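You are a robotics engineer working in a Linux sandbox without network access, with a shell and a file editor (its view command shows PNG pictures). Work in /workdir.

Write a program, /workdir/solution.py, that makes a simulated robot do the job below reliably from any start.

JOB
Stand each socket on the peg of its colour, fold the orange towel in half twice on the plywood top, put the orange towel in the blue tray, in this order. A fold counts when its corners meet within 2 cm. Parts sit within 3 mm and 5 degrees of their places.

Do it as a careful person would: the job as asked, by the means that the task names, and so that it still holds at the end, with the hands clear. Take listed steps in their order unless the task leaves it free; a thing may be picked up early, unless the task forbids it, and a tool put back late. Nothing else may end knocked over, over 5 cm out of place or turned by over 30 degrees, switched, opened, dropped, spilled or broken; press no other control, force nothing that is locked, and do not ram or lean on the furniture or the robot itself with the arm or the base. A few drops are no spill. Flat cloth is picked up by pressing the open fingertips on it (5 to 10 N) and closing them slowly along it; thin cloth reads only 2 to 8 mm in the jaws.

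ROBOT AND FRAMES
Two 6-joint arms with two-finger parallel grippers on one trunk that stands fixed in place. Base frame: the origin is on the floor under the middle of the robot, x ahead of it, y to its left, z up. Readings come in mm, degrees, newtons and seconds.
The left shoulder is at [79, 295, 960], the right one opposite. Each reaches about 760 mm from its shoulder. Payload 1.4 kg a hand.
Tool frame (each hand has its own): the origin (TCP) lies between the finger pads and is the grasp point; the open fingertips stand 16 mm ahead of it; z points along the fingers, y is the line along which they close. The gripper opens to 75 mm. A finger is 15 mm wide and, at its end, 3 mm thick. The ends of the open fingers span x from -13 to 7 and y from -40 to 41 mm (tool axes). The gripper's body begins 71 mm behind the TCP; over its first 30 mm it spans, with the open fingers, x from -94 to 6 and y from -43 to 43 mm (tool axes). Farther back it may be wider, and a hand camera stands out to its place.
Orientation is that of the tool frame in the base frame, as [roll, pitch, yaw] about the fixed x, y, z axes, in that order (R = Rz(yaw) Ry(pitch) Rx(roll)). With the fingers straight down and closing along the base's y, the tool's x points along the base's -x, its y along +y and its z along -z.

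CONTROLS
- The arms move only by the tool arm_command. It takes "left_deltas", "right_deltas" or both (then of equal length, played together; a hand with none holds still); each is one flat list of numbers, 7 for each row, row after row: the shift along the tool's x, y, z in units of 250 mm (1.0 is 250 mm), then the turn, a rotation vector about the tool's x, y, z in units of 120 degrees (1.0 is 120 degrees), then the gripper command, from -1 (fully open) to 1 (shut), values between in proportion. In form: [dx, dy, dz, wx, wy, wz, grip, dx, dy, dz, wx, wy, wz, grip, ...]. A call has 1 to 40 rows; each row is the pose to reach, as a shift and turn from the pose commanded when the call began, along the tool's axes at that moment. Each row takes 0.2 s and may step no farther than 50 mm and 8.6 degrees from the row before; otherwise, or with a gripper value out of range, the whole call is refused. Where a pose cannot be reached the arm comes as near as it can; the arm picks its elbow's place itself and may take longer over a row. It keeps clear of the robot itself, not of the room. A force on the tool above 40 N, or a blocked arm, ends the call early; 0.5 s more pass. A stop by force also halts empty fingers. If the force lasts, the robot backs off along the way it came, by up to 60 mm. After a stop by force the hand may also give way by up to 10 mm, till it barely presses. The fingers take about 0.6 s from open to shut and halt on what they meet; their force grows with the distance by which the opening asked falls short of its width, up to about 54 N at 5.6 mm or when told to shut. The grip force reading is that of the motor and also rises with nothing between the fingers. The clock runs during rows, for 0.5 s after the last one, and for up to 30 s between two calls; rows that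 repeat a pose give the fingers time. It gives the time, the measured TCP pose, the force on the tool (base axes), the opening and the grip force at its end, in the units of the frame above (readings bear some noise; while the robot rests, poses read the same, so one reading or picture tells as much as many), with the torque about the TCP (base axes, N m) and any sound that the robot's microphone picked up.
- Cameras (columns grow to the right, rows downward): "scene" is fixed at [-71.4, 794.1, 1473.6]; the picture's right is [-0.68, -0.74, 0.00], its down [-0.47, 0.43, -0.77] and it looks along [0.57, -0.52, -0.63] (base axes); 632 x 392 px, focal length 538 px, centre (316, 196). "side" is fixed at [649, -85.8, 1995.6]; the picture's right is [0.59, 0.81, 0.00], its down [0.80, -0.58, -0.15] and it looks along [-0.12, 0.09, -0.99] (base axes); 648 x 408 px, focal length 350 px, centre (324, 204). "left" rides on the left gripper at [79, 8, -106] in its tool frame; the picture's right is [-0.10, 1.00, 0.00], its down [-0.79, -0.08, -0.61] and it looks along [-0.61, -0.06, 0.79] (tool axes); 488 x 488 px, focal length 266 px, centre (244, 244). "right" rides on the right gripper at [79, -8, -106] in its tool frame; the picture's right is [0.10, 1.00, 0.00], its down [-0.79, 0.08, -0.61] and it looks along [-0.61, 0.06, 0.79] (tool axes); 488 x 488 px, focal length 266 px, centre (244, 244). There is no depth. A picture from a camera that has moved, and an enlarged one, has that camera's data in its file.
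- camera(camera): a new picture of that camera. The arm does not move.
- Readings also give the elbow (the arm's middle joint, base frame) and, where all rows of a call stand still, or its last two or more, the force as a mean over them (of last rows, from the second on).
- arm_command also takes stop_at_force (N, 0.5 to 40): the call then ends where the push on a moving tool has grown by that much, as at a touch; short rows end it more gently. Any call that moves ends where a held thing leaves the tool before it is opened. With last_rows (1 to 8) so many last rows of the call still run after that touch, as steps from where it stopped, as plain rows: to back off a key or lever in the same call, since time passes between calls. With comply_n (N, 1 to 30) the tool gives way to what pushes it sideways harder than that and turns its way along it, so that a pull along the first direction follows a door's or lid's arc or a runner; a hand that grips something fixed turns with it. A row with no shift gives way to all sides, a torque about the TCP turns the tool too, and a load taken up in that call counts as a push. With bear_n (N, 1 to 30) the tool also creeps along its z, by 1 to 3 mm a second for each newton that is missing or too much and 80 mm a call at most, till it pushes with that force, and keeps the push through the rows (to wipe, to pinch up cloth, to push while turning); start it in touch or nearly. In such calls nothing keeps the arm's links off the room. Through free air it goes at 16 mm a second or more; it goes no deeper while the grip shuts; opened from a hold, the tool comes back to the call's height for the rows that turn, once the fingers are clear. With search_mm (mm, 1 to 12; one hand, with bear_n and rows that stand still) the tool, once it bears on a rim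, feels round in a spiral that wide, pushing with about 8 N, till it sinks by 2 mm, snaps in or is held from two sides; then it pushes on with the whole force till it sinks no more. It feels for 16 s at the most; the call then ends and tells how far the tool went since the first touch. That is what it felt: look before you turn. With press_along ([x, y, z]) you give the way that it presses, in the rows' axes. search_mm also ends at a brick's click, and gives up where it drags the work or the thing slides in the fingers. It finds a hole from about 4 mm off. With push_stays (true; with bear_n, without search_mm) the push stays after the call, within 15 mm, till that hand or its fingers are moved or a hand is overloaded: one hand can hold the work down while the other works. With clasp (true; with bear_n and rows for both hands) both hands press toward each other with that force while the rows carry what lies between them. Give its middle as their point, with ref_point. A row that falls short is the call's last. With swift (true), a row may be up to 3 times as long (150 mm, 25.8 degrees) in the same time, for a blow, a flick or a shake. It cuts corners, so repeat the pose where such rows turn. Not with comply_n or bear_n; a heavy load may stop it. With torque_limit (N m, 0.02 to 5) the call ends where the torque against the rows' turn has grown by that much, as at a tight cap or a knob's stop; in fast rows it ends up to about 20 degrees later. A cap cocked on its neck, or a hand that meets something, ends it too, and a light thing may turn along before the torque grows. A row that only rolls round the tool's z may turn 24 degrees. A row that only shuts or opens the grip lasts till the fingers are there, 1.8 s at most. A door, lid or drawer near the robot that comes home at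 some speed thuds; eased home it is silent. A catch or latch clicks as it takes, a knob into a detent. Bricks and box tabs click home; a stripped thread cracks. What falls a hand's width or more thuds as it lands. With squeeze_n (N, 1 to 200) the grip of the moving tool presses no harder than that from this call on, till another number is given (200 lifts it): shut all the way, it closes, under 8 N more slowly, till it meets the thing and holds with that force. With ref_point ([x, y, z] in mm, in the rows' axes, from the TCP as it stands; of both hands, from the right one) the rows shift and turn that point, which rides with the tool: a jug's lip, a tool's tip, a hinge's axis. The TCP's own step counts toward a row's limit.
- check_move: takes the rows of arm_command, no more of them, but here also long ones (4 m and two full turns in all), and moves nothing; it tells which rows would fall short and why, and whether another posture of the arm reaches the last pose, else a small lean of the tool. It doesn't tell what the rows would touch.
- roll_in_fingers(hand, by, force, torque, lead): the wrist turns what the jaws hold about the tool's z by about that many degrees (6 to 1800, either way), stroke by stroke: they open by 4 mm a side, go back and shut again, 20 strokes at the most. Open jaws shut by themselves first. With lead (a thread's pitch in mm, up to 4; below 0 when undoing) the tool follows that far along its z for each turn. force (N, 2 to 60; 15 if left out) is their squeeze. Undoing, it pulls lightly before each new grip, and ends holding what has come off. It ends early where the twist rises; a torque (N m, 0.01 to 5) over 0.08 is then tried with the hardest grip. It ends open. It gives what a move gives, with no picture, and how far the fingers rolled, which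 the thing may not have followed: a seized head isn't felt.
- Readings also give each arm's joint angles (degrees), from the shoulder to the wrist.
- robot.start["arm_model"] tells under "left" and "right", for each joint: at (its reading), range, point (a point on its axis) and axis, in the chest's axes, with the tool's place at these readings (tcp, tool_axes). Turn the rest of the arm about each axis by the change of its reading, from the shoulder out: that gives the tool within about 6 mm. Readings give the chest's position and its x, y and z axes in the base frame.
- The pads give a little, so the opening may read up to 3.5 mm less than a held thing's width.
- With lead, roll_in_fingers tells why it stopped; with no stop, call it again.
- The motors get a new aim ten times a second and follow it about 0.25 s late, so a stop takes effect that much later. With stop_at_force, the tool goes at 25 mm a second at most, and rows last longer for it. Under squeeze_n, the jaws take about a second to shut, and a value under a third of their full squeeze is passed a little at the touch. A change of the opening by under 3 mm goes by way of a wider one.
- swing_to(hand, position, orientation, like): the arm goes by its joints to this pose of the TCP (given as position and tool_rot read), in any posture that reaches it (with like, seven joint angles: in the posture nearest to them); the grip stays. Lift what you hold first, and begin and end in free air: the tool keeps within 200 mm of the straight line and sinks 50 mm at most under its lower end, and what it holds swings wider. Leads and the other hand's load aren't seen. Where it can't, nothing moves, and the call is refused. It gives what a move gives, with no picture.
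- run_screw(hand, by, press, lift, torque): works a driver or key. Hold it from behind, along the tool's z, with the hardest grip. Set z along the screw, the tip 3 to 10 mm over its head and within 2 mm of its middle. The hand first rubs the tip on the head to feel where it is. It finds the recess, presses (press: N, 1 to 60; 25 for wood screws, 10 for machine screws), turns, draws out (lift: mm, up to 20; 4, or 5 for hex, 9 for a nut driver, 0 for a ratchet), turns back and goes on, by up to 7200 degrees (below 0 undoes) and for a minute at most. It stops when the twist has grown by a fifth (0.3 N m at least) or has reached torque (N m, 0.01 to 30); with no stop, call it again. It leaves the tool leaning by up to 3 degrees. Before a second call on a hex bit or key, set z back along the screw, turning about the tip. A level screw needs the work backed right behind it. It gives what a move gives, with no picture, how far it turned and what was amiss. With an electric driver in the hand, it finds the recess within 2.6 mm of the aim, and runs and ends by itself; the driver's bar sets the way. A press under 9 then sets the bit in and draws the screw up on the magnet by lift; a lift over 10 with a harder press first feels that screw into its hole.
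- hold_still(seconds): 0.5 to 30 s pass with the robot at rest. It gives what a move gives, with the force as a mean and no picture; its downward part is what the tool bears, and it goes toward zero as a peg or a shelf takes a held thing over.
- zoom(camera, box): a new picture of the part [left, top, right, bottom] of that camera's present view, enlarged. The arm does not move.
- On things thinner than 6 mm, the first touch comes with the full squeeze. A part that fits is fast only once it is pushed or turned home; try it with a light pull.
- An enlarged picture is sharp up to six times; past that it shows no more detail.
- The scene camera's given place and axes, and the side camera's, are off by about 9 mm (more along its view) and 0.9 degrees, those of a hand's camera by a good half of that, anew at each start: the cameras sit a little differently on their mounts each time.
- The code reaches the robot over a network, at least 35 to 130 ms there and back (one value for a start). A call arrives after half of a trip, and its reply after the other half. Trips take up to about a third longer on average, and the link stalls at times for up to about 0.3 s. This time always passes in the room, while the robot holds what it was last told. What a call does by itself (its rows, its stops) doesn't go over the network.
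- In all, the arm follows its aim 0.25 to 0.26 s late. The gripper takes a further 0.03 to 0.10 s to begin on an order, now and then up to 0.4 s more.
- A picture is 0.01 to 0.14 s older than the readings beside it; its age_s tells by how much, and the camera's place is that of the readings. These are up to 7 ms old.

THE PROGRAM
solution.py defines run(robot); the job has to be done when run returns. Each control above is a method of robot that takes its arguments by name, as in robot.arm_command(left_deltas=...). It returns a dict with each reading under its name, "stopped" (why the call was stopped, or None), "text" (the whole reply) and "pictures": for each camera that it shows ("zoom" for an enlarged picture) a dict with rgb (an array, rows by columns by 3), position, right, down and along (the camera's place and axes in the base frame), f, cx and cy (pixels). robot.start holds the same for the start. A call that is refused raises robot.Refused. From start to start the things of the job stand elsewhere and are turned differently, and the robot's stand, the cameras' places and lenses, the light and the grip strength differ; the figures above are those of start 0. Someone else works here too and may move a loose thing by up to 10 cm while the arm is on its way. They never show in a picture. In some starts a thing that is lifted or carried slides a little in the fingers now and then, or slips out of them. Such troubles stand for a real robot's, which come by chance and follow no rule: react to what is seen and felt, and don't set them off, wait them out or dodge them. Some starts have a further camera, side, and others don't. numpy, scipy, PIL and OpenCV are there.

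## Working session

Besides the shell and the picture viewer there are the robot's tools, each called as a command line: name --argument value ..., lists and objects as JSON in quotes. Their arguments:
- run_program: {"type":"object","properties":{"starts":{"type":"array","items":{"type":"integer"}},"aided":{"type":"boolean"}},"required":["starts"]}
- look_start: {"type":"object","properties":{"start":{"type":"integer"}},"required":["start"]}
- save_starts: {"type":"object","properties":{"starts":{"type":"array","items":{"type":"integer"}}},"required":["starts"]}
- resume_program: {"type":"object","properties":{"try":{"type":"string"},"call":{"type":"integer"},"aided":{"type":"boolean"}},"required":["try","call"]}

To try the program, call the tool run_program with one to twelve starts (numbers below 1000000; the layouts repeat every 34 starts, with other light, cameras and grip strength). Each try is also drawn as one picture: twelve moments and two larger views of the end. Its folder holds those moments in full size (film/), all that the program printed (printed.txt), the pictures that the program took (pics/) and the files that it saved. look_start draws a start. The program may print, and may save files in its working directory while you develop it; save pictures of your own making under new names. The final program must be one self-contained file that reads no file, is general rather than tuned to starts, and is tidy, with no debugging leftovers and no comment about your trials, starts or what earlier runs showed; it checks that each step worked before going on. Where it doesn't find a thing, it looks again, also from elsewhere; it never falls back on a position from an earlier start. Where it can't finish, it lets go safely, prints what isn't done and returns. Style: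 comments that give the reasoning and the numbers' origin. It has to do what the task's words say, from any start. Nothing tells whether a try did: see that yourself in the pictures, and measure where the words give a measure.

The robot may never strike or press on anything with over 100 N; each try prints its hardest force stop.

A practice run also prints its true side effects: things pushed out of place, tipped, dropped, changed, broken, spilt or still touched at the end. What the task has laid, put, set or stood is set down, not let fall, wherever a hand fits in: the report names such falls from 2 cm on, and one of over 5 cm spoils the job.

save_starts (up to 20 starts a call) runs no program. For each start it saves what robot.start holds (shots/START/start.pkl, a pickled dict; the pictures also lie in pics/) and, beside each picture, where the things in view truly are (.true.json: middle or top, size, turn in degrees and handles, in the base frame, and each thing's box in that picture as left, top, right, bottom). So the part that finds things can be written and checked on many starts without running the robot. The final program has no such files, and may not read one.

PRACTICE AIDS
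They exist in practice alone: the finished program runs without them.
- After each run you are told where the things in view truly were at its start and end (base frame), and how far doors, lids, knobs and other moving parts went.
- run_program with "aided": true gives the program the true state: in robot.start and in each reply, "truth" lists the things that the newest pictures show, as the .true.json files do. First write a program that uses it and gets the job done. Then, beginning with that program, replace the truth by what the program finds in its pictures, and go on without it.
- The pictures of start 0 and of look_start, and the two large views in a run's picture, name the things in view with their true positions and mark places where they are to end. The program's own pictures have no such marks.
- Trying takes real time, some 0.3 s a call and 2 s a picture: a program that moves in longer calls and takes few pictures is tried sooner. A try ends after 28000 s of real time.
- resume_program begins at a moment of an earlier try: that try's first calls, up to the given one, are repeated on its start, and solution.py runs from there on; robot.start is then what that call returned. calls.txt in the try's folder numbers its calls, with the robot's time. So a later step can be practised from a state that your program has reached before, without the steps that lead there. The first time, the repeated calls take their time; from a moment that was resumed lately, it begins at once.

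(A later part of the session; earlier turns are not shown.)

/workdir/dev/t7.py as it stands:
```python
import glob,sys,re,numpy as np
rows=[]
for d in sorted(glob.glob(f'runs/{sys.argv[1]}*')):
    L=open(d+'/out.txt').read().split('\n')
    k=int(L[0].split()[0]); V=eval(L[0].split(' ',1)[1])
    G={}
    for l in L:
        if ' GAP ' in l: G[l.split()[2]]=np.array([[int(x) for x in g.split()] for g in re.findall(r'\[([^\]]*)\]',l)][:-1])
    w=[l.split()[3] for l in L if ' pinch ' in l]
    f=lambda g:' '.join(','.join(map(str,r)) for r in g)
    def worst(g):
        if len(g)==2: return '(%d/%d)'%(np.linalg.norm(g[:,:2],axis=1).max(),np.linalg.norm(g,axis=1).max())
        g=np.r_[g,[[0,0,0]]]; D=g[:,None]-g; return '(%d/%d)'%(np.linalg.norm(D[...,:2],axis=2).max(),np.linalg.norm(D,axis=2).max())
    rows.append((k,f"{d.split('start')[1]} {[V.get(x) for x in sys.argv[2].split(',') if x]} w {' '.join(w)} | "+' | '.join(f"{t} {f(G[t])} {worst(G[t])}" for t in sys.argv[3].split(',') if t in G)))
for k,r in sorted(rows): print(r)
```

```bash
cd /workdir && sed -i 's/\[V.get(x) for x in/[V.get(x)[0] if x=="tilt2" else V.get(x) for x in/' dev/t7.py && sed -i "s/x==\"tilt2\"/x=='tilt2'/" dev/t7.py; python3 dev/t7.py 017 tilt2,n2,in2,lift,tilt3,gap fold2,end; python3 dev/t7.py 017 '' fold1,missed | cut -d'|' -f2- | tr '\n' ' '; echo; for s in 110 111 112 113 114 115 116 117 118 119 121 132; do echo $s $(sed -n '/GAP fold1/,$p' runs/017_start$s/out.txt | grep "touch\|scoop1\|pinch \|far\|row" | sed 's/^[0-9]* *//; s/right//' | cut -c1-70); done
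```

```text
110 [3.5, 7, 82, (60, 85, 100), 60, -1] w 2.1 2.4 4.5 3.1 | fold2 3,-1,1 -7,9,3 -1,-7,14 (17/20) | end 2,-6,2 0,1,3 -2,-19,8 (20/20)
111 [4.3, 7, 82, (50, 110, 115), 64, -1] w 2.3 2.3 5.5 4.3 | fold2 1,2,2 3,3,3 2,0,5 (4/5) | end -1,3,2 0,5,3 -1,3,5 (5/5)
112 [3.5, 4.5, 82, (55, 65, 75), 60, -3] w 2.3 3.5 4.3 3.5 3.1 8.2 2.7 | fold2 2,-2,2 13,-13,3 6,-22,10 (22/24) | end 1,1,2 14,-11,0 8,-15,8 (17/18)
113 [4.3, 4.5, 82, (60, 85, 100), 64, -3] w 2.2 5.0 6.2 3.2 | fold2 2,-1,2 1,-3,3 1,-7,5 (7/8) | end 2,2,2 6,-6,3 6,-9,5 (11/12)
114 [3.5, 7, 82, (50, 110, 115), 60, -1] w 2.4 2.1 5.9 9.1 | fold2 2,-2,1 -11,9,2 -3,-8,10 (18/20) | end 2,2,2 0,16,4 -4,3,11 (16/16)
115 [4.3, 7, 82, (55, 65, 75), 64, -1] w 2.4 2.2 4.3 2.2 2.8 | fold2 2,-1,1 7,-6,2 7,-12,6 (13/15) | end 2,1,3 7,-14,3 6,-16,5 (17/17)
116 [3.5, 4.5, 92, (60, 85, 100), 60, -3] w 2.3 2.2 5.5 3.0 | fold2 1,3,2 -1,-4,3 -1,-7,6 (10/10) | end 1,2,2 1,-5,3 -1,-5,5 (7/7)
117 [4.3, 4.5, 92, (50, 110, 115), 64, -3] w 2.2 2.2 4.3 2.5 4.9 | fold2 2,-1,1 1,-5,3 1,-8,5 (8/9) | end 1,1,3 1,-17,2 -1,-18,4 (19/19)
118 [3.5, 7, 92, (55, 65, 75), 60, -1] w 2.1 2.1 4.0 2.2 3.3 | fold2 1,1,2 -3,0,3 -3,-5,10 (7/11) | end 0,2,2 0,-3,3 -1,-5,6 (7/8)
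119 [4.3, 7, 92, (60, 85, 100), 64, -1] w 2.2 3.6 4.4 3.9 | fold2 2,-1,1 0,1,2 0,-4,5 (5/6) | end 2,2,2 2,3,3 -1,2,5 (3/5)
121 [3.5, 4.5, 92, (50, 110, 115), 60, -3] w 2.1 2.4 5.1 3.0 | fold2 1,-1,2 3,-4,2 3,-8,5 (8/9) | end 1,2,2 6,-13,3 5,-15,5 (17/17)
132 [4.3, 4.5, 92, (55, 65, 75), 64, -3] w 4.4 2.2 4.2 3.3 | fold2 1,-2,1 -1,-1,3 -1,-7,8 (7/10) | end 0,1,3 7,-17,2 6,-20,5 (21/21)
 fold1 3,-2,1 1,2,3 (3/3)  fold1 1,1,2 1,1,4 (1/4)  fold1 2,-1,1 0,-2,4 (2/4) | missed 3,-3,1 -4,-3,1 (5/5)  fold1 2,0,1 1,1,4 (2/4)  fold1 2,1,1 0,1,4 (2/4)  fold1 2,-1,1 1,2,4 (2/4)  fold1 1,3,1 1,2,4 (3/4)  fold1 1,-1,1 2,2,3 (2/4)  fold1 1,1,2 2,2,3 (2/4)  fold1 2,-2,1 1,1,4 (2/4)  fold1 2,0,1 1,2,4 (2/4)  fold1 2,-2,1 1,0,5 (2/5) 
110 touch [ 0.1 -0.3 -0.5] 3.11 [1.6 1.8 8.6] pinch 4.5 [-1.9 0.9 -0.3] far 4.2 [0.6 0.8 0. ] scoop1 [ 1.4 32.2 0.6] [-1.1 -1.9 2.1] pinch 3.1 [ 2.7 32.8 -0.3]
111 touch [-2.3 -1.1 -0.4] 3.87 [-0.1 1. 9.1] pinch 5.5 [-3.4 -0.4 -1. ] far 5.5 [ 1.4 14.1 0. ] scoop1 [-0.7 30.5 -0.5] [-1.7 -1.7 1.9] pinch 4.3 [-0.5 33.6 -2.9]
112 touch [-2.2 -0.2 0.1] 3.1 [-0.4 0.1 6.5] pinch 4.3 [-3.7 1.9 0.5] touch [-1.7 1.1 0.2] 2.35 [-2.1 0.9 6.2] pinch 3.5 [-2.9 5.8 0.4] touch [-2.3 -0.2 0.7] 3.83 [0. 0.5 6.6] pinch 3.1 [-3.3 2.4 0.4] touch [0.2 2.8 0.3] 1.46 [0.5 0. 5.3] pinch 8.2 [-0.1 6.5 0.5] far 7.4 [14.8 11.5 0. ] scoop1 [ 3.1 32.8 -0.3] [-2.2 -1.2 0.9] pinch 2.7 [ 4.5 32.5 -3.2]
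113 touch [-4.6 -1.3 0.6] 3.58 [-0.6 0.6 4.7] pinch 6.2 [-6.4 -1.2 0.5] far 6.0 [1.4 9. 0. ] scoop1 [-2.5 32.1 0.9] [-1.7 -1.9 2.1] pinch 3.2 [-2. 33.4 -1.6]
114 touch [-1.9 0.3 0.8] 3.03 [-1.1 -0.2 8. ] pinch 5.9 [-3.5 2.6 0.7] far 3.8 [-0.6 -0.8 0. ] scoop1 [ 1. 33.9 0.6] [-0.9 0.3 0.9] pinch 9.1 [ 1.1 33.8 -2.9]
115 touch [-2.4 -1. 0.7] 4.32 [0.5 0.4 8.1] pinch 4.3 [-3.7 -0.2 0.2] far 4.3 [ 3.4 12.4 0. ] scoop1 [-2.6 32. 0.3] [ 2.8 -0.9 -0.9] pinch 2.2 [-5.3 33.4 -1.6] scoop1 [-4. 32.9 0.4] [ 1.3 -1.7 -0.2] pinch 2.8 [-4.7 33.4 -0.8]
116 touch [-2.1 -0.6 1.8] 3.39 [0.1 1. 6. ] pinch 5.5 [-3.1 0.7 1.7] far 5.3 [ 0.6 15.3 0. ] scoop1 [ 4.3 33.8 2.5] [-0.9 -0.2 1.7] pinch 3.0 [ 4. 34.6 -0.9]
117 touch [-3. -0.9 1.5] 4.13 [1.8 1.4 7.9] pinch 4.3 [-4.2 0.3 1.1] far 4.3 [ 3. 11.5 0. ] scoop1 [ 2.5 33.3 1.3] [ 4.6 -4.6 2.1] pinch 2.5 [ 0.1 36.1 -0.5] scoop1 [-0.8 33.8 1.4] [ 1.4 -1. -1. ] pinch 4.9 [-1.5 33.9 -0.6]
118 touch [-1. -0.5 2.2] 3.03 [-0.4 1. 7.9] [355 row 11 ( hand): the held thing left the tool] touch [-2.3 2.1 2. ] 3.71 [0.7 0.1 9.7] pinch 4.0 [-2.3 2.1 2. ] far 4.0 [ 1.5 11.7 0. ] scoop1 [ 4.2 28.6 2.4] [-1.8 -5.7 6.2] pinch 2.2 [ 2.4 33.9 -0.3] scoop1 [ 3.9 32.3 2.5] [-1.6 -2.2 0.4] pinch 3.3 [ 3.8 33.5 0.4]
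119 touch [-2.2 -0.2 1. ] 4.04 [ 1.2 -0.3 9. ] pinch 4.4 [-4. -0. 0.3] far 4.2 [ 1.9 10.2 0. ] scoop1 [-0.2 26.7 0.7] [-2. -2.1 2.2] pinch 3.9 [-2.4 29.7 -3.3]
121 touch [-0.9 -0.2 -0.2] 3.28 [-0.1 1.2 5. ] pinch 5.1 [-2.2 -1.1 -0.4] far 4.8 [ 0.2 11.8 0. ] scoop1 [ 0.5 28.3 -1.1] [-1.2 -2.4 3.2] pinch 3.0 [-1.4 30.5 -4.4]
132 touch [-1.4 1.6 1.4] 4.19 [3.1 0.8 6.5] pinch 4.2 [-2.8 1.9 0.8] far 4.2 [-1.3 11.9 0. ] scoop1 [ 8.8 31.3 1.5] [-1.2 -1.3 2.3] pinch 3.3 [ 8. 34.1 -1.6]
```

```bash
cd /workdir && sed -n '/yellow held/,/ cal /p' runs/017_start118/out.txt | grep -v "hover\|seat\|down" | cut -c1-170
```

```text
66 yellow held 21.4 [-1.3  0.6  0.2] 0.98
  [67 row 13 (left hand): the held thing left the tool]
84 survey 6 [] {3: (0, 1.0), 4: (3, 1.0), 5: (2, 1.0), 6: (3, 1.0)}
90 green held 22.6 [-3.  -0.1 -1. ] 0.98
103 blue held 26.2 [-1.8 -0.2  0.4] 1.0
118 red held 30.0 [-1.5  0.8  0. ] 1.0
132 white held 32.5 [-1.   1.   0.9] 1.0
147 check {0, 1, 3, 4, 5, 6}
161 survey 6 [] {}
175 survey 6 [2] {2: (0, 0.5)}
183 check {0, 1, 3, 4, 5, 6}
197 survey 6 [] {2: (173, 0.4)}
214 survey 5 [2] {2: (2, 0.5)}
222 check {0, 1, 3, 4, 5, 6}
236 survey 6 [] {}
250 survey 6 [] {}
258 check {0, 1, 3, 4, 5, 6}
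272 survey 6 [] {}
286 survey 6 [2] {2: (2, 0.5)}
294 check {0, 1, 3, 4, 5, 6}
315 cal [2, 1, 2, 2, 2, 1, 2] [-0.  -0.1 -0.1 -0.2  0.3  7.4 -2.6 -0.5  1.7 -0.1  0.   0.   0.6] 0.3
```

```bash
cd /workdir && ls && wc -l src/*.py && cat src/a_head.py src/b_arm.py
```

```text
__pycache__
dev
pics
runs
shots
solution.py
src
src_014
src_015
start0
view
   64 src/a_head.py
  107 src/b_arm.py
  346 src/c_view.py
  125 src/d_towelview.py
  239 src/e_rig.py
   88 src/f_survey.py
   72 src/g_cloth.py
  316 src/h_sockets.py
  250 src/i_towel.py
 1607 total
"""Stand seven sockets on their pegs, fold a towel twice and lay it in a tray."""
import cv2
import numpy as np
from scipy.optimize import least_squares
from scipy.spatial.transform import Rotation

TABLE = 735.0
COLOURS = ("orange", "purple", "yellow", "green", "blue", "red", "white")
HUE = {"orange": (22, 8, .62), "purple": (280, 28, .33), "yellow": (46, 9, .62),
       "green": (125, 40, .3), "blue": (223, 20, .33), "red": (2, 10, .55)}
BAND_TINT = np.array([-54, 65, -86, -151, 112, -4])
RADIUS = np.array([10.9, 10.9, 11.4, 12.2, 13.6, 15.3, 16.7])
HEIGHT = 38.0
BAND = (16.0, 28.3)
RAIL_TOP = TABLE + 12.3
PEG_TOP = RAIL_TOP + 15
PEG_Y = np.array([106.8, 72.6, 37.0, 0.0, -38.4, -78.2, -119.4])
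LABEL_FROM_PEG = np.array([-30.5, 8.0])
LABEL_HALF = 6.1
TOWEL_AREA = 370 * 320
TRAY_AREA = 270 * 260
TRAY_RIM = 30

X, Y, Z = np.eye(3)


class Trouble(Exception):
    """A step cannot be finished."""


def unit(v):
    return v / (np.linalg.norm(v, axis=-1, keepdims=True) + 1e-12)


def length(v):
    return np.linalg.norm(v, axis=-1)


def turn(vector):
    """Rotation matrix of a rotation vector in degrees."""
    return cv2.Rodrigues(np.radians(np.asarray(vector, float)))[0]


def turn_vector(matrix):
    return Rotation.from_matrix(matrix).as_rotvec(degrees=True)


def bearing(v):
    return np.degrees(np.arctan2(v[1], v[0]))


def wrap(angle, period=360):
    return (angle + period / 2) % period - period / 2


def at_height(point, z):
    return np.array([point[0], point[1], z], float)


def hand_axes(heading, lean, roll=0):
    """Tool axes: fingers down, leaning forward along `heading`, rolled about themselves."""
    return turn(heading * Z) @ turn((180 - lean) * Y) @ turn(roll * Z)


# ---------------------------------------------------------------- one arm

JOINTS = [0, 1, 3, 4, 5, 6]             # the third of the seven readings is a dummy
# Degrees per joint. FRICTION is how far a moving joint trails its command (a first guess,
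# learnt on the way); PLAY is how far the link then trails the motor's reading.
FRICTION = np.array([.2, .85, .65, .7, .52, .45])
PLAY = np.array([.14, 0, 0, 0, .06, .06])
SAG = np.array([0, .0014, 0, 0, 0, 0])  # degrees per mm of reach: the shoulder bends unread
STIFFNESS = np.array([1.4, 1.4, 1.4, .6, .18, .18])     # N m per degree off the aim


class Arm:
    """Kinematics of one arm, with what is known of its errors and its friction."""

    def __init__(self, start, name):
        self.name, self.side = name, 1 if name == "left" else -1
        model, chest = start["arm_model"][name], np.array(start["chest position"])
        self.zero, self.limits, points, axes = (
            np.array(model[key])[JOINTS] for key in ("at", "range", "point", "axis"))
        self.points, self.axes = points + chest, unit(axes)
        self.base = self.points[0]
        self.tcp = np.array(model["tcp"]) + chest
        self.tool = Rotation.from_matrix(np.array(model["tool_axes"]).T).as_matrix()
        picture = start["pictures"][name]
        self.lens = self.tool.T @ (picture["position"] - self.tcp)
        self.lens_axes = self.tool.T @ np.array([picture[k] for k in ("right", "down", "along")]).T
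        self.set_errors(np.zeros(13))
        self.friction = FRICTION.copy()
        self.way = np.zeros(6)          # from -1 to 1: against which side friction holds
        self.grip = -1.0
        self.read(start)
        self.aim = self.joints.copy()

    def read(self, reply):
        """Take in a reply. The joints come from the tool's pose, which has more digits."""
        axes = Rotation.from_euler("xyz", reply[self.name + "_tool_rot"], degrees=True).as_matrix()
        rough = np.array(reply[self.name + "_joint angles"])[JOINTS]
        self.joints = self.solve(np.array(reply[self.name + "_position"]), axes, rough, -3)[0]
        self.width = reply[self.name + "_gripper_width"]
        self.force = np.array(reply[self.name + "_ft_force"])

    def forward(self, joints):
        """Tool place, tool axes and Jacobian (mm and degrees per degree) of an ideal arm."""
        rotation, shift, points, axes = np.eye(3), np.zeros(3), [], []
        for point, axis, angle in zip(self.points, self.axes, joints - self.zero):
            points.append(rotation @ point + shift)
            axes.append(rotation @ axis)
            rotation = rotation @ turn(axis * angle)
            shift = points[-1] - rotation @ point
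        place, axes = rotation @ self.tcp + shift, np.array(axes)
        return place, rotation @ self.tool, np.vstack([np.radians(np.cross(axes, place - points)).T, axes.T])

    def solve(self, place, axes, joints, margin=0):
        """Joints of an ideal arm for this pose, and whether they reach it."""
        weight = np.array([1, 1, 1, 4, 4, 4])           # a degree counts like 4 mm
        for _ in range(25):
            here, frame, jacobian = self.forward(joints)
            error = np.r_[place - here, turn_vector(axes @ frame.T)] * weight
            if abs(error).max() < .02:
                return joints, True
            jacobian *= weight[:, None]
            step = np.linalg.solve(jacobian.T @ jacobian + .01 * np.eye(6), jacobian.T @ error)
            joints = np.clip(joints + step * min(1, 25 / abs(step).max()),
                             self.limits[:, 0] + margin, self.limits[:, 1] - margin)
        return joints, False

    def set_errors(self, errors):
        """Six joint offsets, the camera's shift and turn on its mount, and a height offset.

        The readings are right about the tool's place in the start posture, however askew
        the wrist is, so what the offsets would add there is taken off everywhere.
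        """
        self.errors = errors
        self.shift = self.tcp - self.forward(self.zero + errors[:6])[0] + errors[12] * Z

    def true_pose(self, joints, way):
        place, axes, _ = self.forward(joints + self.bend(self.forward(joints)[0]) - PLAY * way)
        return place + self.shift, axes

    def bend(self, place):
        """True joint angles less their readings."""
        return self.errors[:6] + SAG * (length((place - self.base)[:2]) - 400)

    def joints_for(self, place, axes, near=None, margin=1):
        """The readings at which the tool truly has this pose, and whether it can."""
        bend = self.bend(place)
        if near is None:
            near = np.array([-self.side * bearing(place - self.base), 35, 85, 40, 90, 0])
        joints, reached = self.solve(place - self.shift, axes, near + bend, -8)
        within = np.clip(joints - bend, self.limits[:, 0] + margin, self.limits[:, 1] - margin)
        return within, reached and np.allclose(within, joints - bend) and within[2] > 7 * margin

    def reaches(self, place, axes, margin=5):
        return self.joints_for(place, axes, margin=margin)[1]

    def pose(self):
        """Where the tool truly is."""
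        return self.true_pose(self.joints, self.way)

    def mount(self):
        return self.lens + self.errors[6:9], turn(self.errors[9:12]) @ self.lens_axes

    def camera(self, joints, way):
        (place, axes), (lens, lens_axes) = self.true_pose(joints, way), self.mount()
        return place + axes @ lens, axes @ lens_axes
```

```bash
cd /workdir && cat src/c_view.py
```

```text
# ---------------------------------------------------------------- pictures

class View:
    """A picture together with the place and axes of its camera."""

    def __init__(self, picture, arm=None):
        self.rgb = cv2.GaussianBlur(picture["rgb"].astype(np.float32), (0, 0), 0.7)
        self.hsv = cv2.cvtColor(self.rgb / 255, cv2.COLOR_RGB2HSV)
        self.f = picture["f"]
        self.centre = np.array([picture["cx"], picture["cy"]]) - 0.5   # of pixel middles
        self.size = np.array(self.rgb.shape[1::-1])
        self.place = np.array(picture["position"], float)
        self.axes = np.array([picture[k] for k in ("right", "down", "along")], float).T
        self.arm = arm
        if arm:
            self.joints, self.way = arm.joints.copy(), arm.way.copy()
            self.update()

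    def update(self):
        """Place a hand camera by the arm's present calibration."""
        self.place, self.axes = self.arm.camera(self.joints, self.way)

    def project(self, points, pose=None):
        place, axes = pose or (self.place, self.axes)
        local = (np.asarray(points) - place) @ axes
        return local[..., :2] / np.maximum(local[..., 2:], 1) * self.f + self.centre

    def ray(self, pixels):
        flat = (np.asarray(pixels, float) - self.centre) / self.f
        return np.concatenate([flat, np.ones(flat.shape[:-1] + (1,))], -1) @ self.axes.T

    def cast(self, pixels, z):
        """Where the pixels' rays meet the level z."""
        ray = self.ray(pixels)
        return self.place + ray * (z - self.place[2]) / np.minimum(ray[..., 2:], -1e-3)

    def shows(self, pixels, margin=2):
        return ((pixels > margin) & (pixels < self.size - 1 - margin)).all(-1)

    def sample(self, image, pixels, how=cv2.INTER_LINEAR):
        grid = pixels.reshape(len(pixels), -1, 2).astype(np.float32)
        found = cv2.remap(image, grid, None, how, borderMode=cv2.BORDER_REPLICATE)
        return found.reshape(pixels.shape[:-1] + image.shape[2:])

    def likeness(self, colour):
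        """From 0 to 1 for each pixel: how well it matches a band's or label's colour."""
        hue, saturation, value = cv2.split(self.hsv)
        if colour == "white":
            return np.clip((.3 - saturation) / .08, 0, 1) * np.clip((value - .3) / .1, 0, 1)
        middle, spread, least = HUE[colour]
        return (np.clip(2.5 - 2 * np.abs(wrap(hue - middle)) / spread, 0, 1)
                * np.clip(.5 + (saturation - least) / .12, 0, 1) * np.clip((value - .1) / .06, 0, 1))

    def edges(self, points, along, outward, tint, reach):
        """Find a model's edges to a fraction of a pixel.

        Across each projected edge point, look within `reach` pixels for the steepest
        outward fall of the colour `tint`. Gives pixels, their normals, and which count.
        """
        pixels = self.project(points)
        tangent = unit(self.project(points + .05 * along) - pixels)
        normal = tangent[:, ::-1] * [1, -1]
        normal *= np.sign(((self.project(points + .05 * outward) - pixels) * normal).sum(1))[:, None]
        steps = np.arange(-reach - .5, reach + .51, .25)
        line = pixels[:, None] + steps[:, None] * normal[:, None]
        profile = sum(self.sample(self.rgb, line + side * tangent[:, None], cv2.INTER_CUBIC)
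                      for side in (-1, 0, 1)) / 3
        profile = (profile * np.broadcast_to(tint, points.shape)[:, None]).sum(2)
        fall, steps = profile[:, :-4] - profile[:, 4:], steps[2:-2]
        peak = np.argmax(fall * np.exp(-.3 * (steps / reach) ** 2), 1)
        height = fall[np.arange(len(peak)), peak]
        weight = np.clip(fall - .6 * height[:, None], 0, None) * (abs(steps - steps[peak, None]) < 2) + 1e-9
        offset = (weight * steps).sum(1) / weight.sum(1)
        good = (height > 4) & (peak > 0) & (peak < len(steps) - 1) & self.shows(pixels, reach)
        return pixels + offset[:, None] * normal, normal, good


def robust_fit(residuals, start, prior, scale, rounds=4):
    """Gauss-Newton that gives outliers little say; `prior(x)` is in standard deviations."""
    x = np.array(start, float)
    for _ in range(rounds):
        weight = 1 / (1 + (residuals(x) / scale) ** 2) / scale

        def weighted(v):
            return np.r_[residuals(v) * weight, prior(v)]
        now = weighted(x)
        slope = np.array([(weighted(x + 1e-3 * e) - now) / 1e-3 for e in np.eye(len(x))]).T
        x -= np.linalg.lstsq(slope, now, rcond=None)[0]
    return x


# ---------------------------------------------------------------- the rail

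class Rail:
    """The peg rail, given by its middle peg's x and y and its turn."""

    def __init__(self, pose):
        self.pose = np.array(pose, float)
        self.axes = turn(pose[2] * Z)
        self.pegs = at_height(pose, RAIL_TOP) + np.outer(PEG_Y, self.axes[:, 1])
        self.labels = self.pegs + self.axes[:, :2] @ LABEL_FROM_PEG

    def spot(self, x, y):
        """The point of the table so far behind and left of the middle peg."""
        return at_height(self.pose, TABLE) + self.axes @ [x, y, 0]

    def covers(self, point):
        x, y, _ = (point - self.pegs[3]) @ self.axes
        return -45 < x < 18 and abs(y + 8) < 140


def label_spots(view):
    """Patches of a label's colour and about its size, with black around them."""
    spots = []
    value = view.hsv[..., 2]
    for index, colour in enumerate(COLOURS[:-1]):       # white is too like the numerals
        count, patches, stats, middles = cv2.connectedComponentsWithStats(
            (view.likeness(colour) > .5).astype(np.uint8))
        for k in np.flatnonzero(stats[1:count, 4] >= 6) + 1:
            here, right, down = view.cast(middles[k] + [[0, 0], [1, 0], [0, 1]], RAIL_TOP)
            area = stats[k, 4] * length(np.cross(right - here, down - here))
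            if 50 < area < 400:
                patch = (patches == k).astype(np.uint8)
                around = cv2.dilate(patch, np.ones((7, 7))) > cv2.dilate(patch, np.ones((3, 3)))
                if np.median(value[around]) < .85 * np.median(value[patch > 0]):
                    spots.append((index, here))
    return spots


def label_middle(view, guess, axes):
    """The pixel at the middle of the square label near `guess`, or None if it is hidden."""
    sides = [(sign * axes[:, k], axes[:, 1 - k]) for k in (0, 1) for sign in (1, -1)]
    outward, along = (np.repeat([side[k] for side in sides], 5, 0) for k in (0, 1))
    outline = LABEL_HALF * (outward + along * np.tile(np.linspace(-.6, .6, 5), 4)[:, None])
    per_mm = view.f / length(guess - view.place)
    fit = np.zeros(5)                   # shift in x and y; growth and shear by blur and camera error

    def model(v):
        return guess + at_height(v, 0) + outline @ [[1 + v[2], v[4], 0], [v[4], 1 + v[3], 0], Z]
    for reach in (3, 1.5):
        colour = view.sample(view.rgb, view.project([guess + at_height(fit, 0)]))[0]
        # Without its grey part, a colour does not blur into the white numeral beside it.
        tint = unit(colour - colour.mean() * (np.ptp(colour) > .3 * colour.max()))
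        found, normal, good = view.edges(model(fit), along, outward, tint, max(2, reach * per_mm))

        def misfit(v):
            return ((view.project(model(v)) - found) * normal).sum(1) * good
        fit = robust_fit(misfit, fit, lambda v: v / [5, 5, .1, .1, .05], reach * per_mm / 3)
    agree = (good & (abs(misfit(fit)) < max(.6, .5 * per_mm))).reshape(4, 5).sum(1)
    if agree.min() >= 2 and agree.sum() >= 14 and abs(fit[2:4]).max() < .27:
        return view.project(guess + at_height(fit, 0))
    return None


def find_labels(view):
    """The rail's labels as {colour index: pixel}; empty if fewer than three are seen.

    Two patches fix a row; the row that most patches fit, at the true scale, is the
    rail. The leaflet prints the same row smaller, and with no wood in front of it.
    """
    spots = label_spots(view)
    best, best_score = None, 2
    for i, first in spots:
        for j, second in spots:
            step = (first - second) / (PEG_Y[i] - PEG_Y[j] + 1e-9)
            if j <= i or not .78 < length(step) < 1.25:
                continue
            row = first + np.outer(PEG_Y - PEG_Y[i], step)
            matched = {k: p for k, p in spots if length(p - row[k]) < 5}
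            score = len(matched) - 4 * abs(length(step) - 1)
            if score > best_score and np.median(
                    view.sample(view.hsv, view.project(row + 32 * np.cross(Z, step)))[:, 1]) > .25:
                best, best_score = (row, matched, unit(step)), score
    if best is None:
        return {}
    row, matched, along = best
    axes = np.array([np.cross(along, Z), along, Z]).T
    found = {k: label_middle(view, matched.get(k, row[k]), axes) for k in range(len(COLOURS))}
    found = {k: pixel for k, pixel in found.items() if pixel is not None}
    return found if len(found) >= 3 else {}


def rail_from(view, labels):
    """The rail that puts its labels where this view shows them."""
    points = view.cast(list(labels.values()), RAIL_TOP)
    along, middle = np.polyfit(PEG_Y[list(labels)], points[:, :2], 1)
    yaw = bearing(along) - 90
    return Rail([*(middle - turn(yaw * Z)[:2, :2] @ LABEL_FROM_PEG), yaw])


# ---------------------------------------------------------------- sockets in pictures

# A socket's flank mirrors the wood, so only its flat end and its band show well. Blue
# less 0.4 red is near zero on wood, towel and dark things, and high on bare steel.
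STEEL = np.array([-.4, 0, 1], np.float32)


def spokes(view, foot, axis, angles):
    """Unit vectors round a socket's axis; angle 0 faces the camera."""
    sight = view.place - foot
    facing = unit(sight - (sight * axis).sum(-1, keepdims=True) * axis)
    a = np.radians(angles)[:, None]
    return np.cos(a) * facing[..., None, :] + np.sin(a) * np.cross(axis, facing)[..., None, :]


def flank(view, foot, axis, radius, heights):
    """Pixels on the near side of one or many sockets, at these heights over the foot."""
    around = radius * spokes(view, foot, axis, np.linspace(-50, 50, 7))
    return view.project(np.concatenate(
        [(foot + h * axis)[..., None, :] + around for h in heights], -2))


def ring_scores(view, middle, half, radii):
    """How much each place round `middle` looks like a steel disc's centre, per radius.

    The picture is laid out on the level of `middle` at 1 mm a cell, where the end of a
    standing socket is a true circle. Gives the cells' places and scores up to 1.
    """
    pad = 19
    xs, ys = (middle[k] + np.arange(-half[k] - pad, half[k] + pad + 1.) for k in (0, 1))
    cells = np.stack(np.meshgrid(xs, ys, [middle[2]]), -1)[:, :, 0]
    pixels = view.project(cells)
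    steel = view.sample(view.rgb @ STEEL, pixels)
    inner = np.s_[pad:-pad, pad:-pad]
    size, centre = steel[inner].shape[::-1], (np.array(steel.shape[::-1]) - 1) / 2
    angles = np.linspace(0, 2 * np.pi, 20, endpoint=False)
    scores = []
    for radius in radii:
        falls = [cv2.getRectSubPix(steel, size, tuple(centre + (radius - 1) * way))
                 - cv2.getRectSubPix(steel, size, tuple(centre + (radius + 1.3) * way))
                 for way in np.c_[np.cos(angles), np.sin(angles)]]
        scores.append(np.clip(np.array(falls) / 16, -1, 1).mean(0))
    return cells[inner], np.array(scores) * view.shows(pixels[inner])


def fit_socket(view, index, foot, axis, slack):
    """Fit a socket's end and band to the picture's edges.

    `slack` is how far off the guess may be: mm in x, y and z, degrees about x, y and z.
    Gives the foot, the axis and the share of the edges that agree.
    """
    radius, pivot = RADIUS[index], foot + 28 * axis
    per_mm = view.f / length(pivot - view.place)
    whole = spokes(view, foot, axis, np.arange(0, 360, 10))
    near = spokes(view, foot, axis, np.arange(-70, 71, 10))
    band, steel = (np.median(view.sample(view.rgb, flank(view, foot, axis, radius, h)), 0)
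                   for h in ((21, 26), (12, 34)))
    parts = [(near, BAND[0], -axis, unit(band - steel)), (near, BAND[1], axis, unit(band - steel))]
    for height, out in ((HEIGHT, axis), (0, -axis)):
        if unit(view.place - foot - height * axis) @ out > .12:
            parts.append((whole, height, whole, STEEL))
    points = np.vstack([foot + h * axis + radius * ring for ring, h, _, _ in parts]) - pivot
    along = np.vstack([np.cross(axis, part[0]) for part in parts])
    outward, tint = (np.vstack([np.broadcast_to(part[k], part[0].shape) for part in parts])
                     for k in (2, 3))

    def model(v):
        return pivot + v[:3] + points @ turn(v[3:]).T
    fit = np.zeros(6)
    for reach in (2, 1.2, .8):
        found, normal, good = view.edges(model(fit), along, outward, tint, max(1.75, reach * per_mm))

        def misfit(v):
            return ((view.project(model(v)) - found) * normal).sum(1) * good
        fit = robust_fit(misfit, fit, lambda v: v / slack, max(.5, reach * per_mm / 3))
    agree = np.mean(good & (abs(misfit(fit)) < max(.7, .35 * per_mm)))
    axis = turn(fit[3:]) @ axis
    return pivot + fit[:3] - 28 * axis, axis, agree


def paler(view, band, bare):
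    """From 0 to 1: whether the pixels `band` are white, that is, far paler than the steel."""
    band, bare = (np.percentile(view.sample(view.rgb, pixels).min(-1), 30, -1) for pixels in (band, bare))
    return np.clip((band / (bare + 1) - 1.2) / .5, 0, 1)


def band_matches(view, band, bare):
    """From 0 to 1 for each colour: how well it fits the band of a standing socket.

    Light from the wood tints band and steel alike, so their ratio keeps the band's colour.
    """
    red, green, blue = np.log((np.median(view.sample(view.rgb, band), 0) + 5)
                              / (np.median(view.sample(view.rgb, bare), 0) + 5))
    tint = np.array([red - green, blue - green])
    coloured = np.clip((length(tint) - .15 - .3 * max(green, 0)) / .2, 0, 1)
    nearness = np.clip(1.5 - abs(wrap(bearing(tint) - BAND_TINT)) / 20, 0, 1)
    return np.r_[coloured * nearness, (1 - coloured) * paler(view, band, bare)]


def standing_sockets(view, middle, half, ignore=()):
    """Sockets that stand within `half` of `middle`, on its level: {colour index: (foot, score)}."""
    radii = np.array([10.5, 11.5, 13, 14.6, 16])
    cells, scores = ring_scores(view, middle + HEIGHT * Z, half, radii)
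    score = scores.max(0).astype(np.float32)
    peaks = (score > .6) & (score == cv2.dilate(score, np.ones((19, 19))))
    found = {}
    for row, column in zip(*np.nonzero(peaks)):
        foot, radius = cells[row, column] - HEIGHT * Z, radii[scores[:, row, column].argmax()]
        top = view.project(cells[row, column])
        if any(length(view.cast(top, other[2] + HEIGHT) - HEIGHT * Z - other) < 15 for other in ignore):
            continue
        band, bare = (flank(view, foot, Z, radius, h) for h in ((22, 25), (10,)))
        match = band_matches(view, band, bare) * (abs(RADIUS - radius) < 2.3)
        index = int(match.argmax())
        merit = score[row, column] ** 2 * match[index] * min(1, length(band[3] - bare[3]) / 5)   # 0 from above
        if match[index] > .4 and view.shows(bare).all() and merit > found.get(index, (0, .2))[1]:
            found[index] = foot, merit
    return found


def lying_socket(view, index, middle, reach):
    """The likeliest socket on its side within `reach` of `middle`: foot, axis and score.

    Bare steel runs from the band to both ends, the longer part to the foot; wood is all round.
    """
    radius, wood = RADIUS[index], wood_mask(view).astype(np.float32)
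    blur = np.clip(2.5 * length(middle - view.place) / view.f, 1.5, 4.5)       # mm
    likeness = view.likeness(COLOURS[index])
    grey = np.clip((view.rgb[..., 2] / (view.rgb[..., 0] + 1) - .72) / .12, 0, 1)

    def grid(centre, half, step):
        steps = np.arange(-half, half + .1, step)
        return centre + np.stack(np.meshgrid(steps, steps, [0]), -1).reshape(-1, 3)

    def best_of(bands, headings):
        axes = np.tile([turn(heading * Z) @ X for heading in headings], (len(bands), 1))
        feet = np.repeat(bands, len(headings), 0) - np.mean(BAND) * axes
        band, bare, beyond = (flank(view, feet, axes, radius, heights) for heights in (
            (BAND[0] + blur, BAND[1] - blur), (blur, BAND[0] - blur, BAND[1] + blur, HEIGHT - blur),
            (-2 - blur, HEIGHT + 2 + blur)))
        beside = view.project((feet + np.mean(BAND) * axes)[:, None]
                              + (radius + 2 + blur) * spokes(view, feet, axes, [-90, 90]))
        match = view.sample(likeness, band).mean(-1) * (paler(view, band, bare) if COLOURS[index] == "white" else 1)
        around = (view.sample(wood, beyond).mean(-1) * 2 + view.sample(wood, beside).mean(-1)) / 3
        scores = match * view.sample(grey, bare).mean(-1) ** 2 * around ** 2 * view.shows(beyond).all(-1)
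        best = scores.argmax()
        return feet[best], axes[best], scores[best]
    bands = grid(middle + radius * Z, reach, 3)
    near_wood = cv2.blur(wood, (int(60 * view.f / length(middle - view.place)),) * 2) > .3
    bands = bands[view.sample(likeness * near_wood, view.project(bands)) * view.shows(view.project(bands)) > .5]
    if not len(bands):
        return None, None, 0
    foot, axis, _ = best_of(bands[::len(bands) // 600 + 1], range(0, 360, 20))
    return best_of(grid(foot + np.mean(BAND) * axis, 3, 1), range(0, 360, 4))
```

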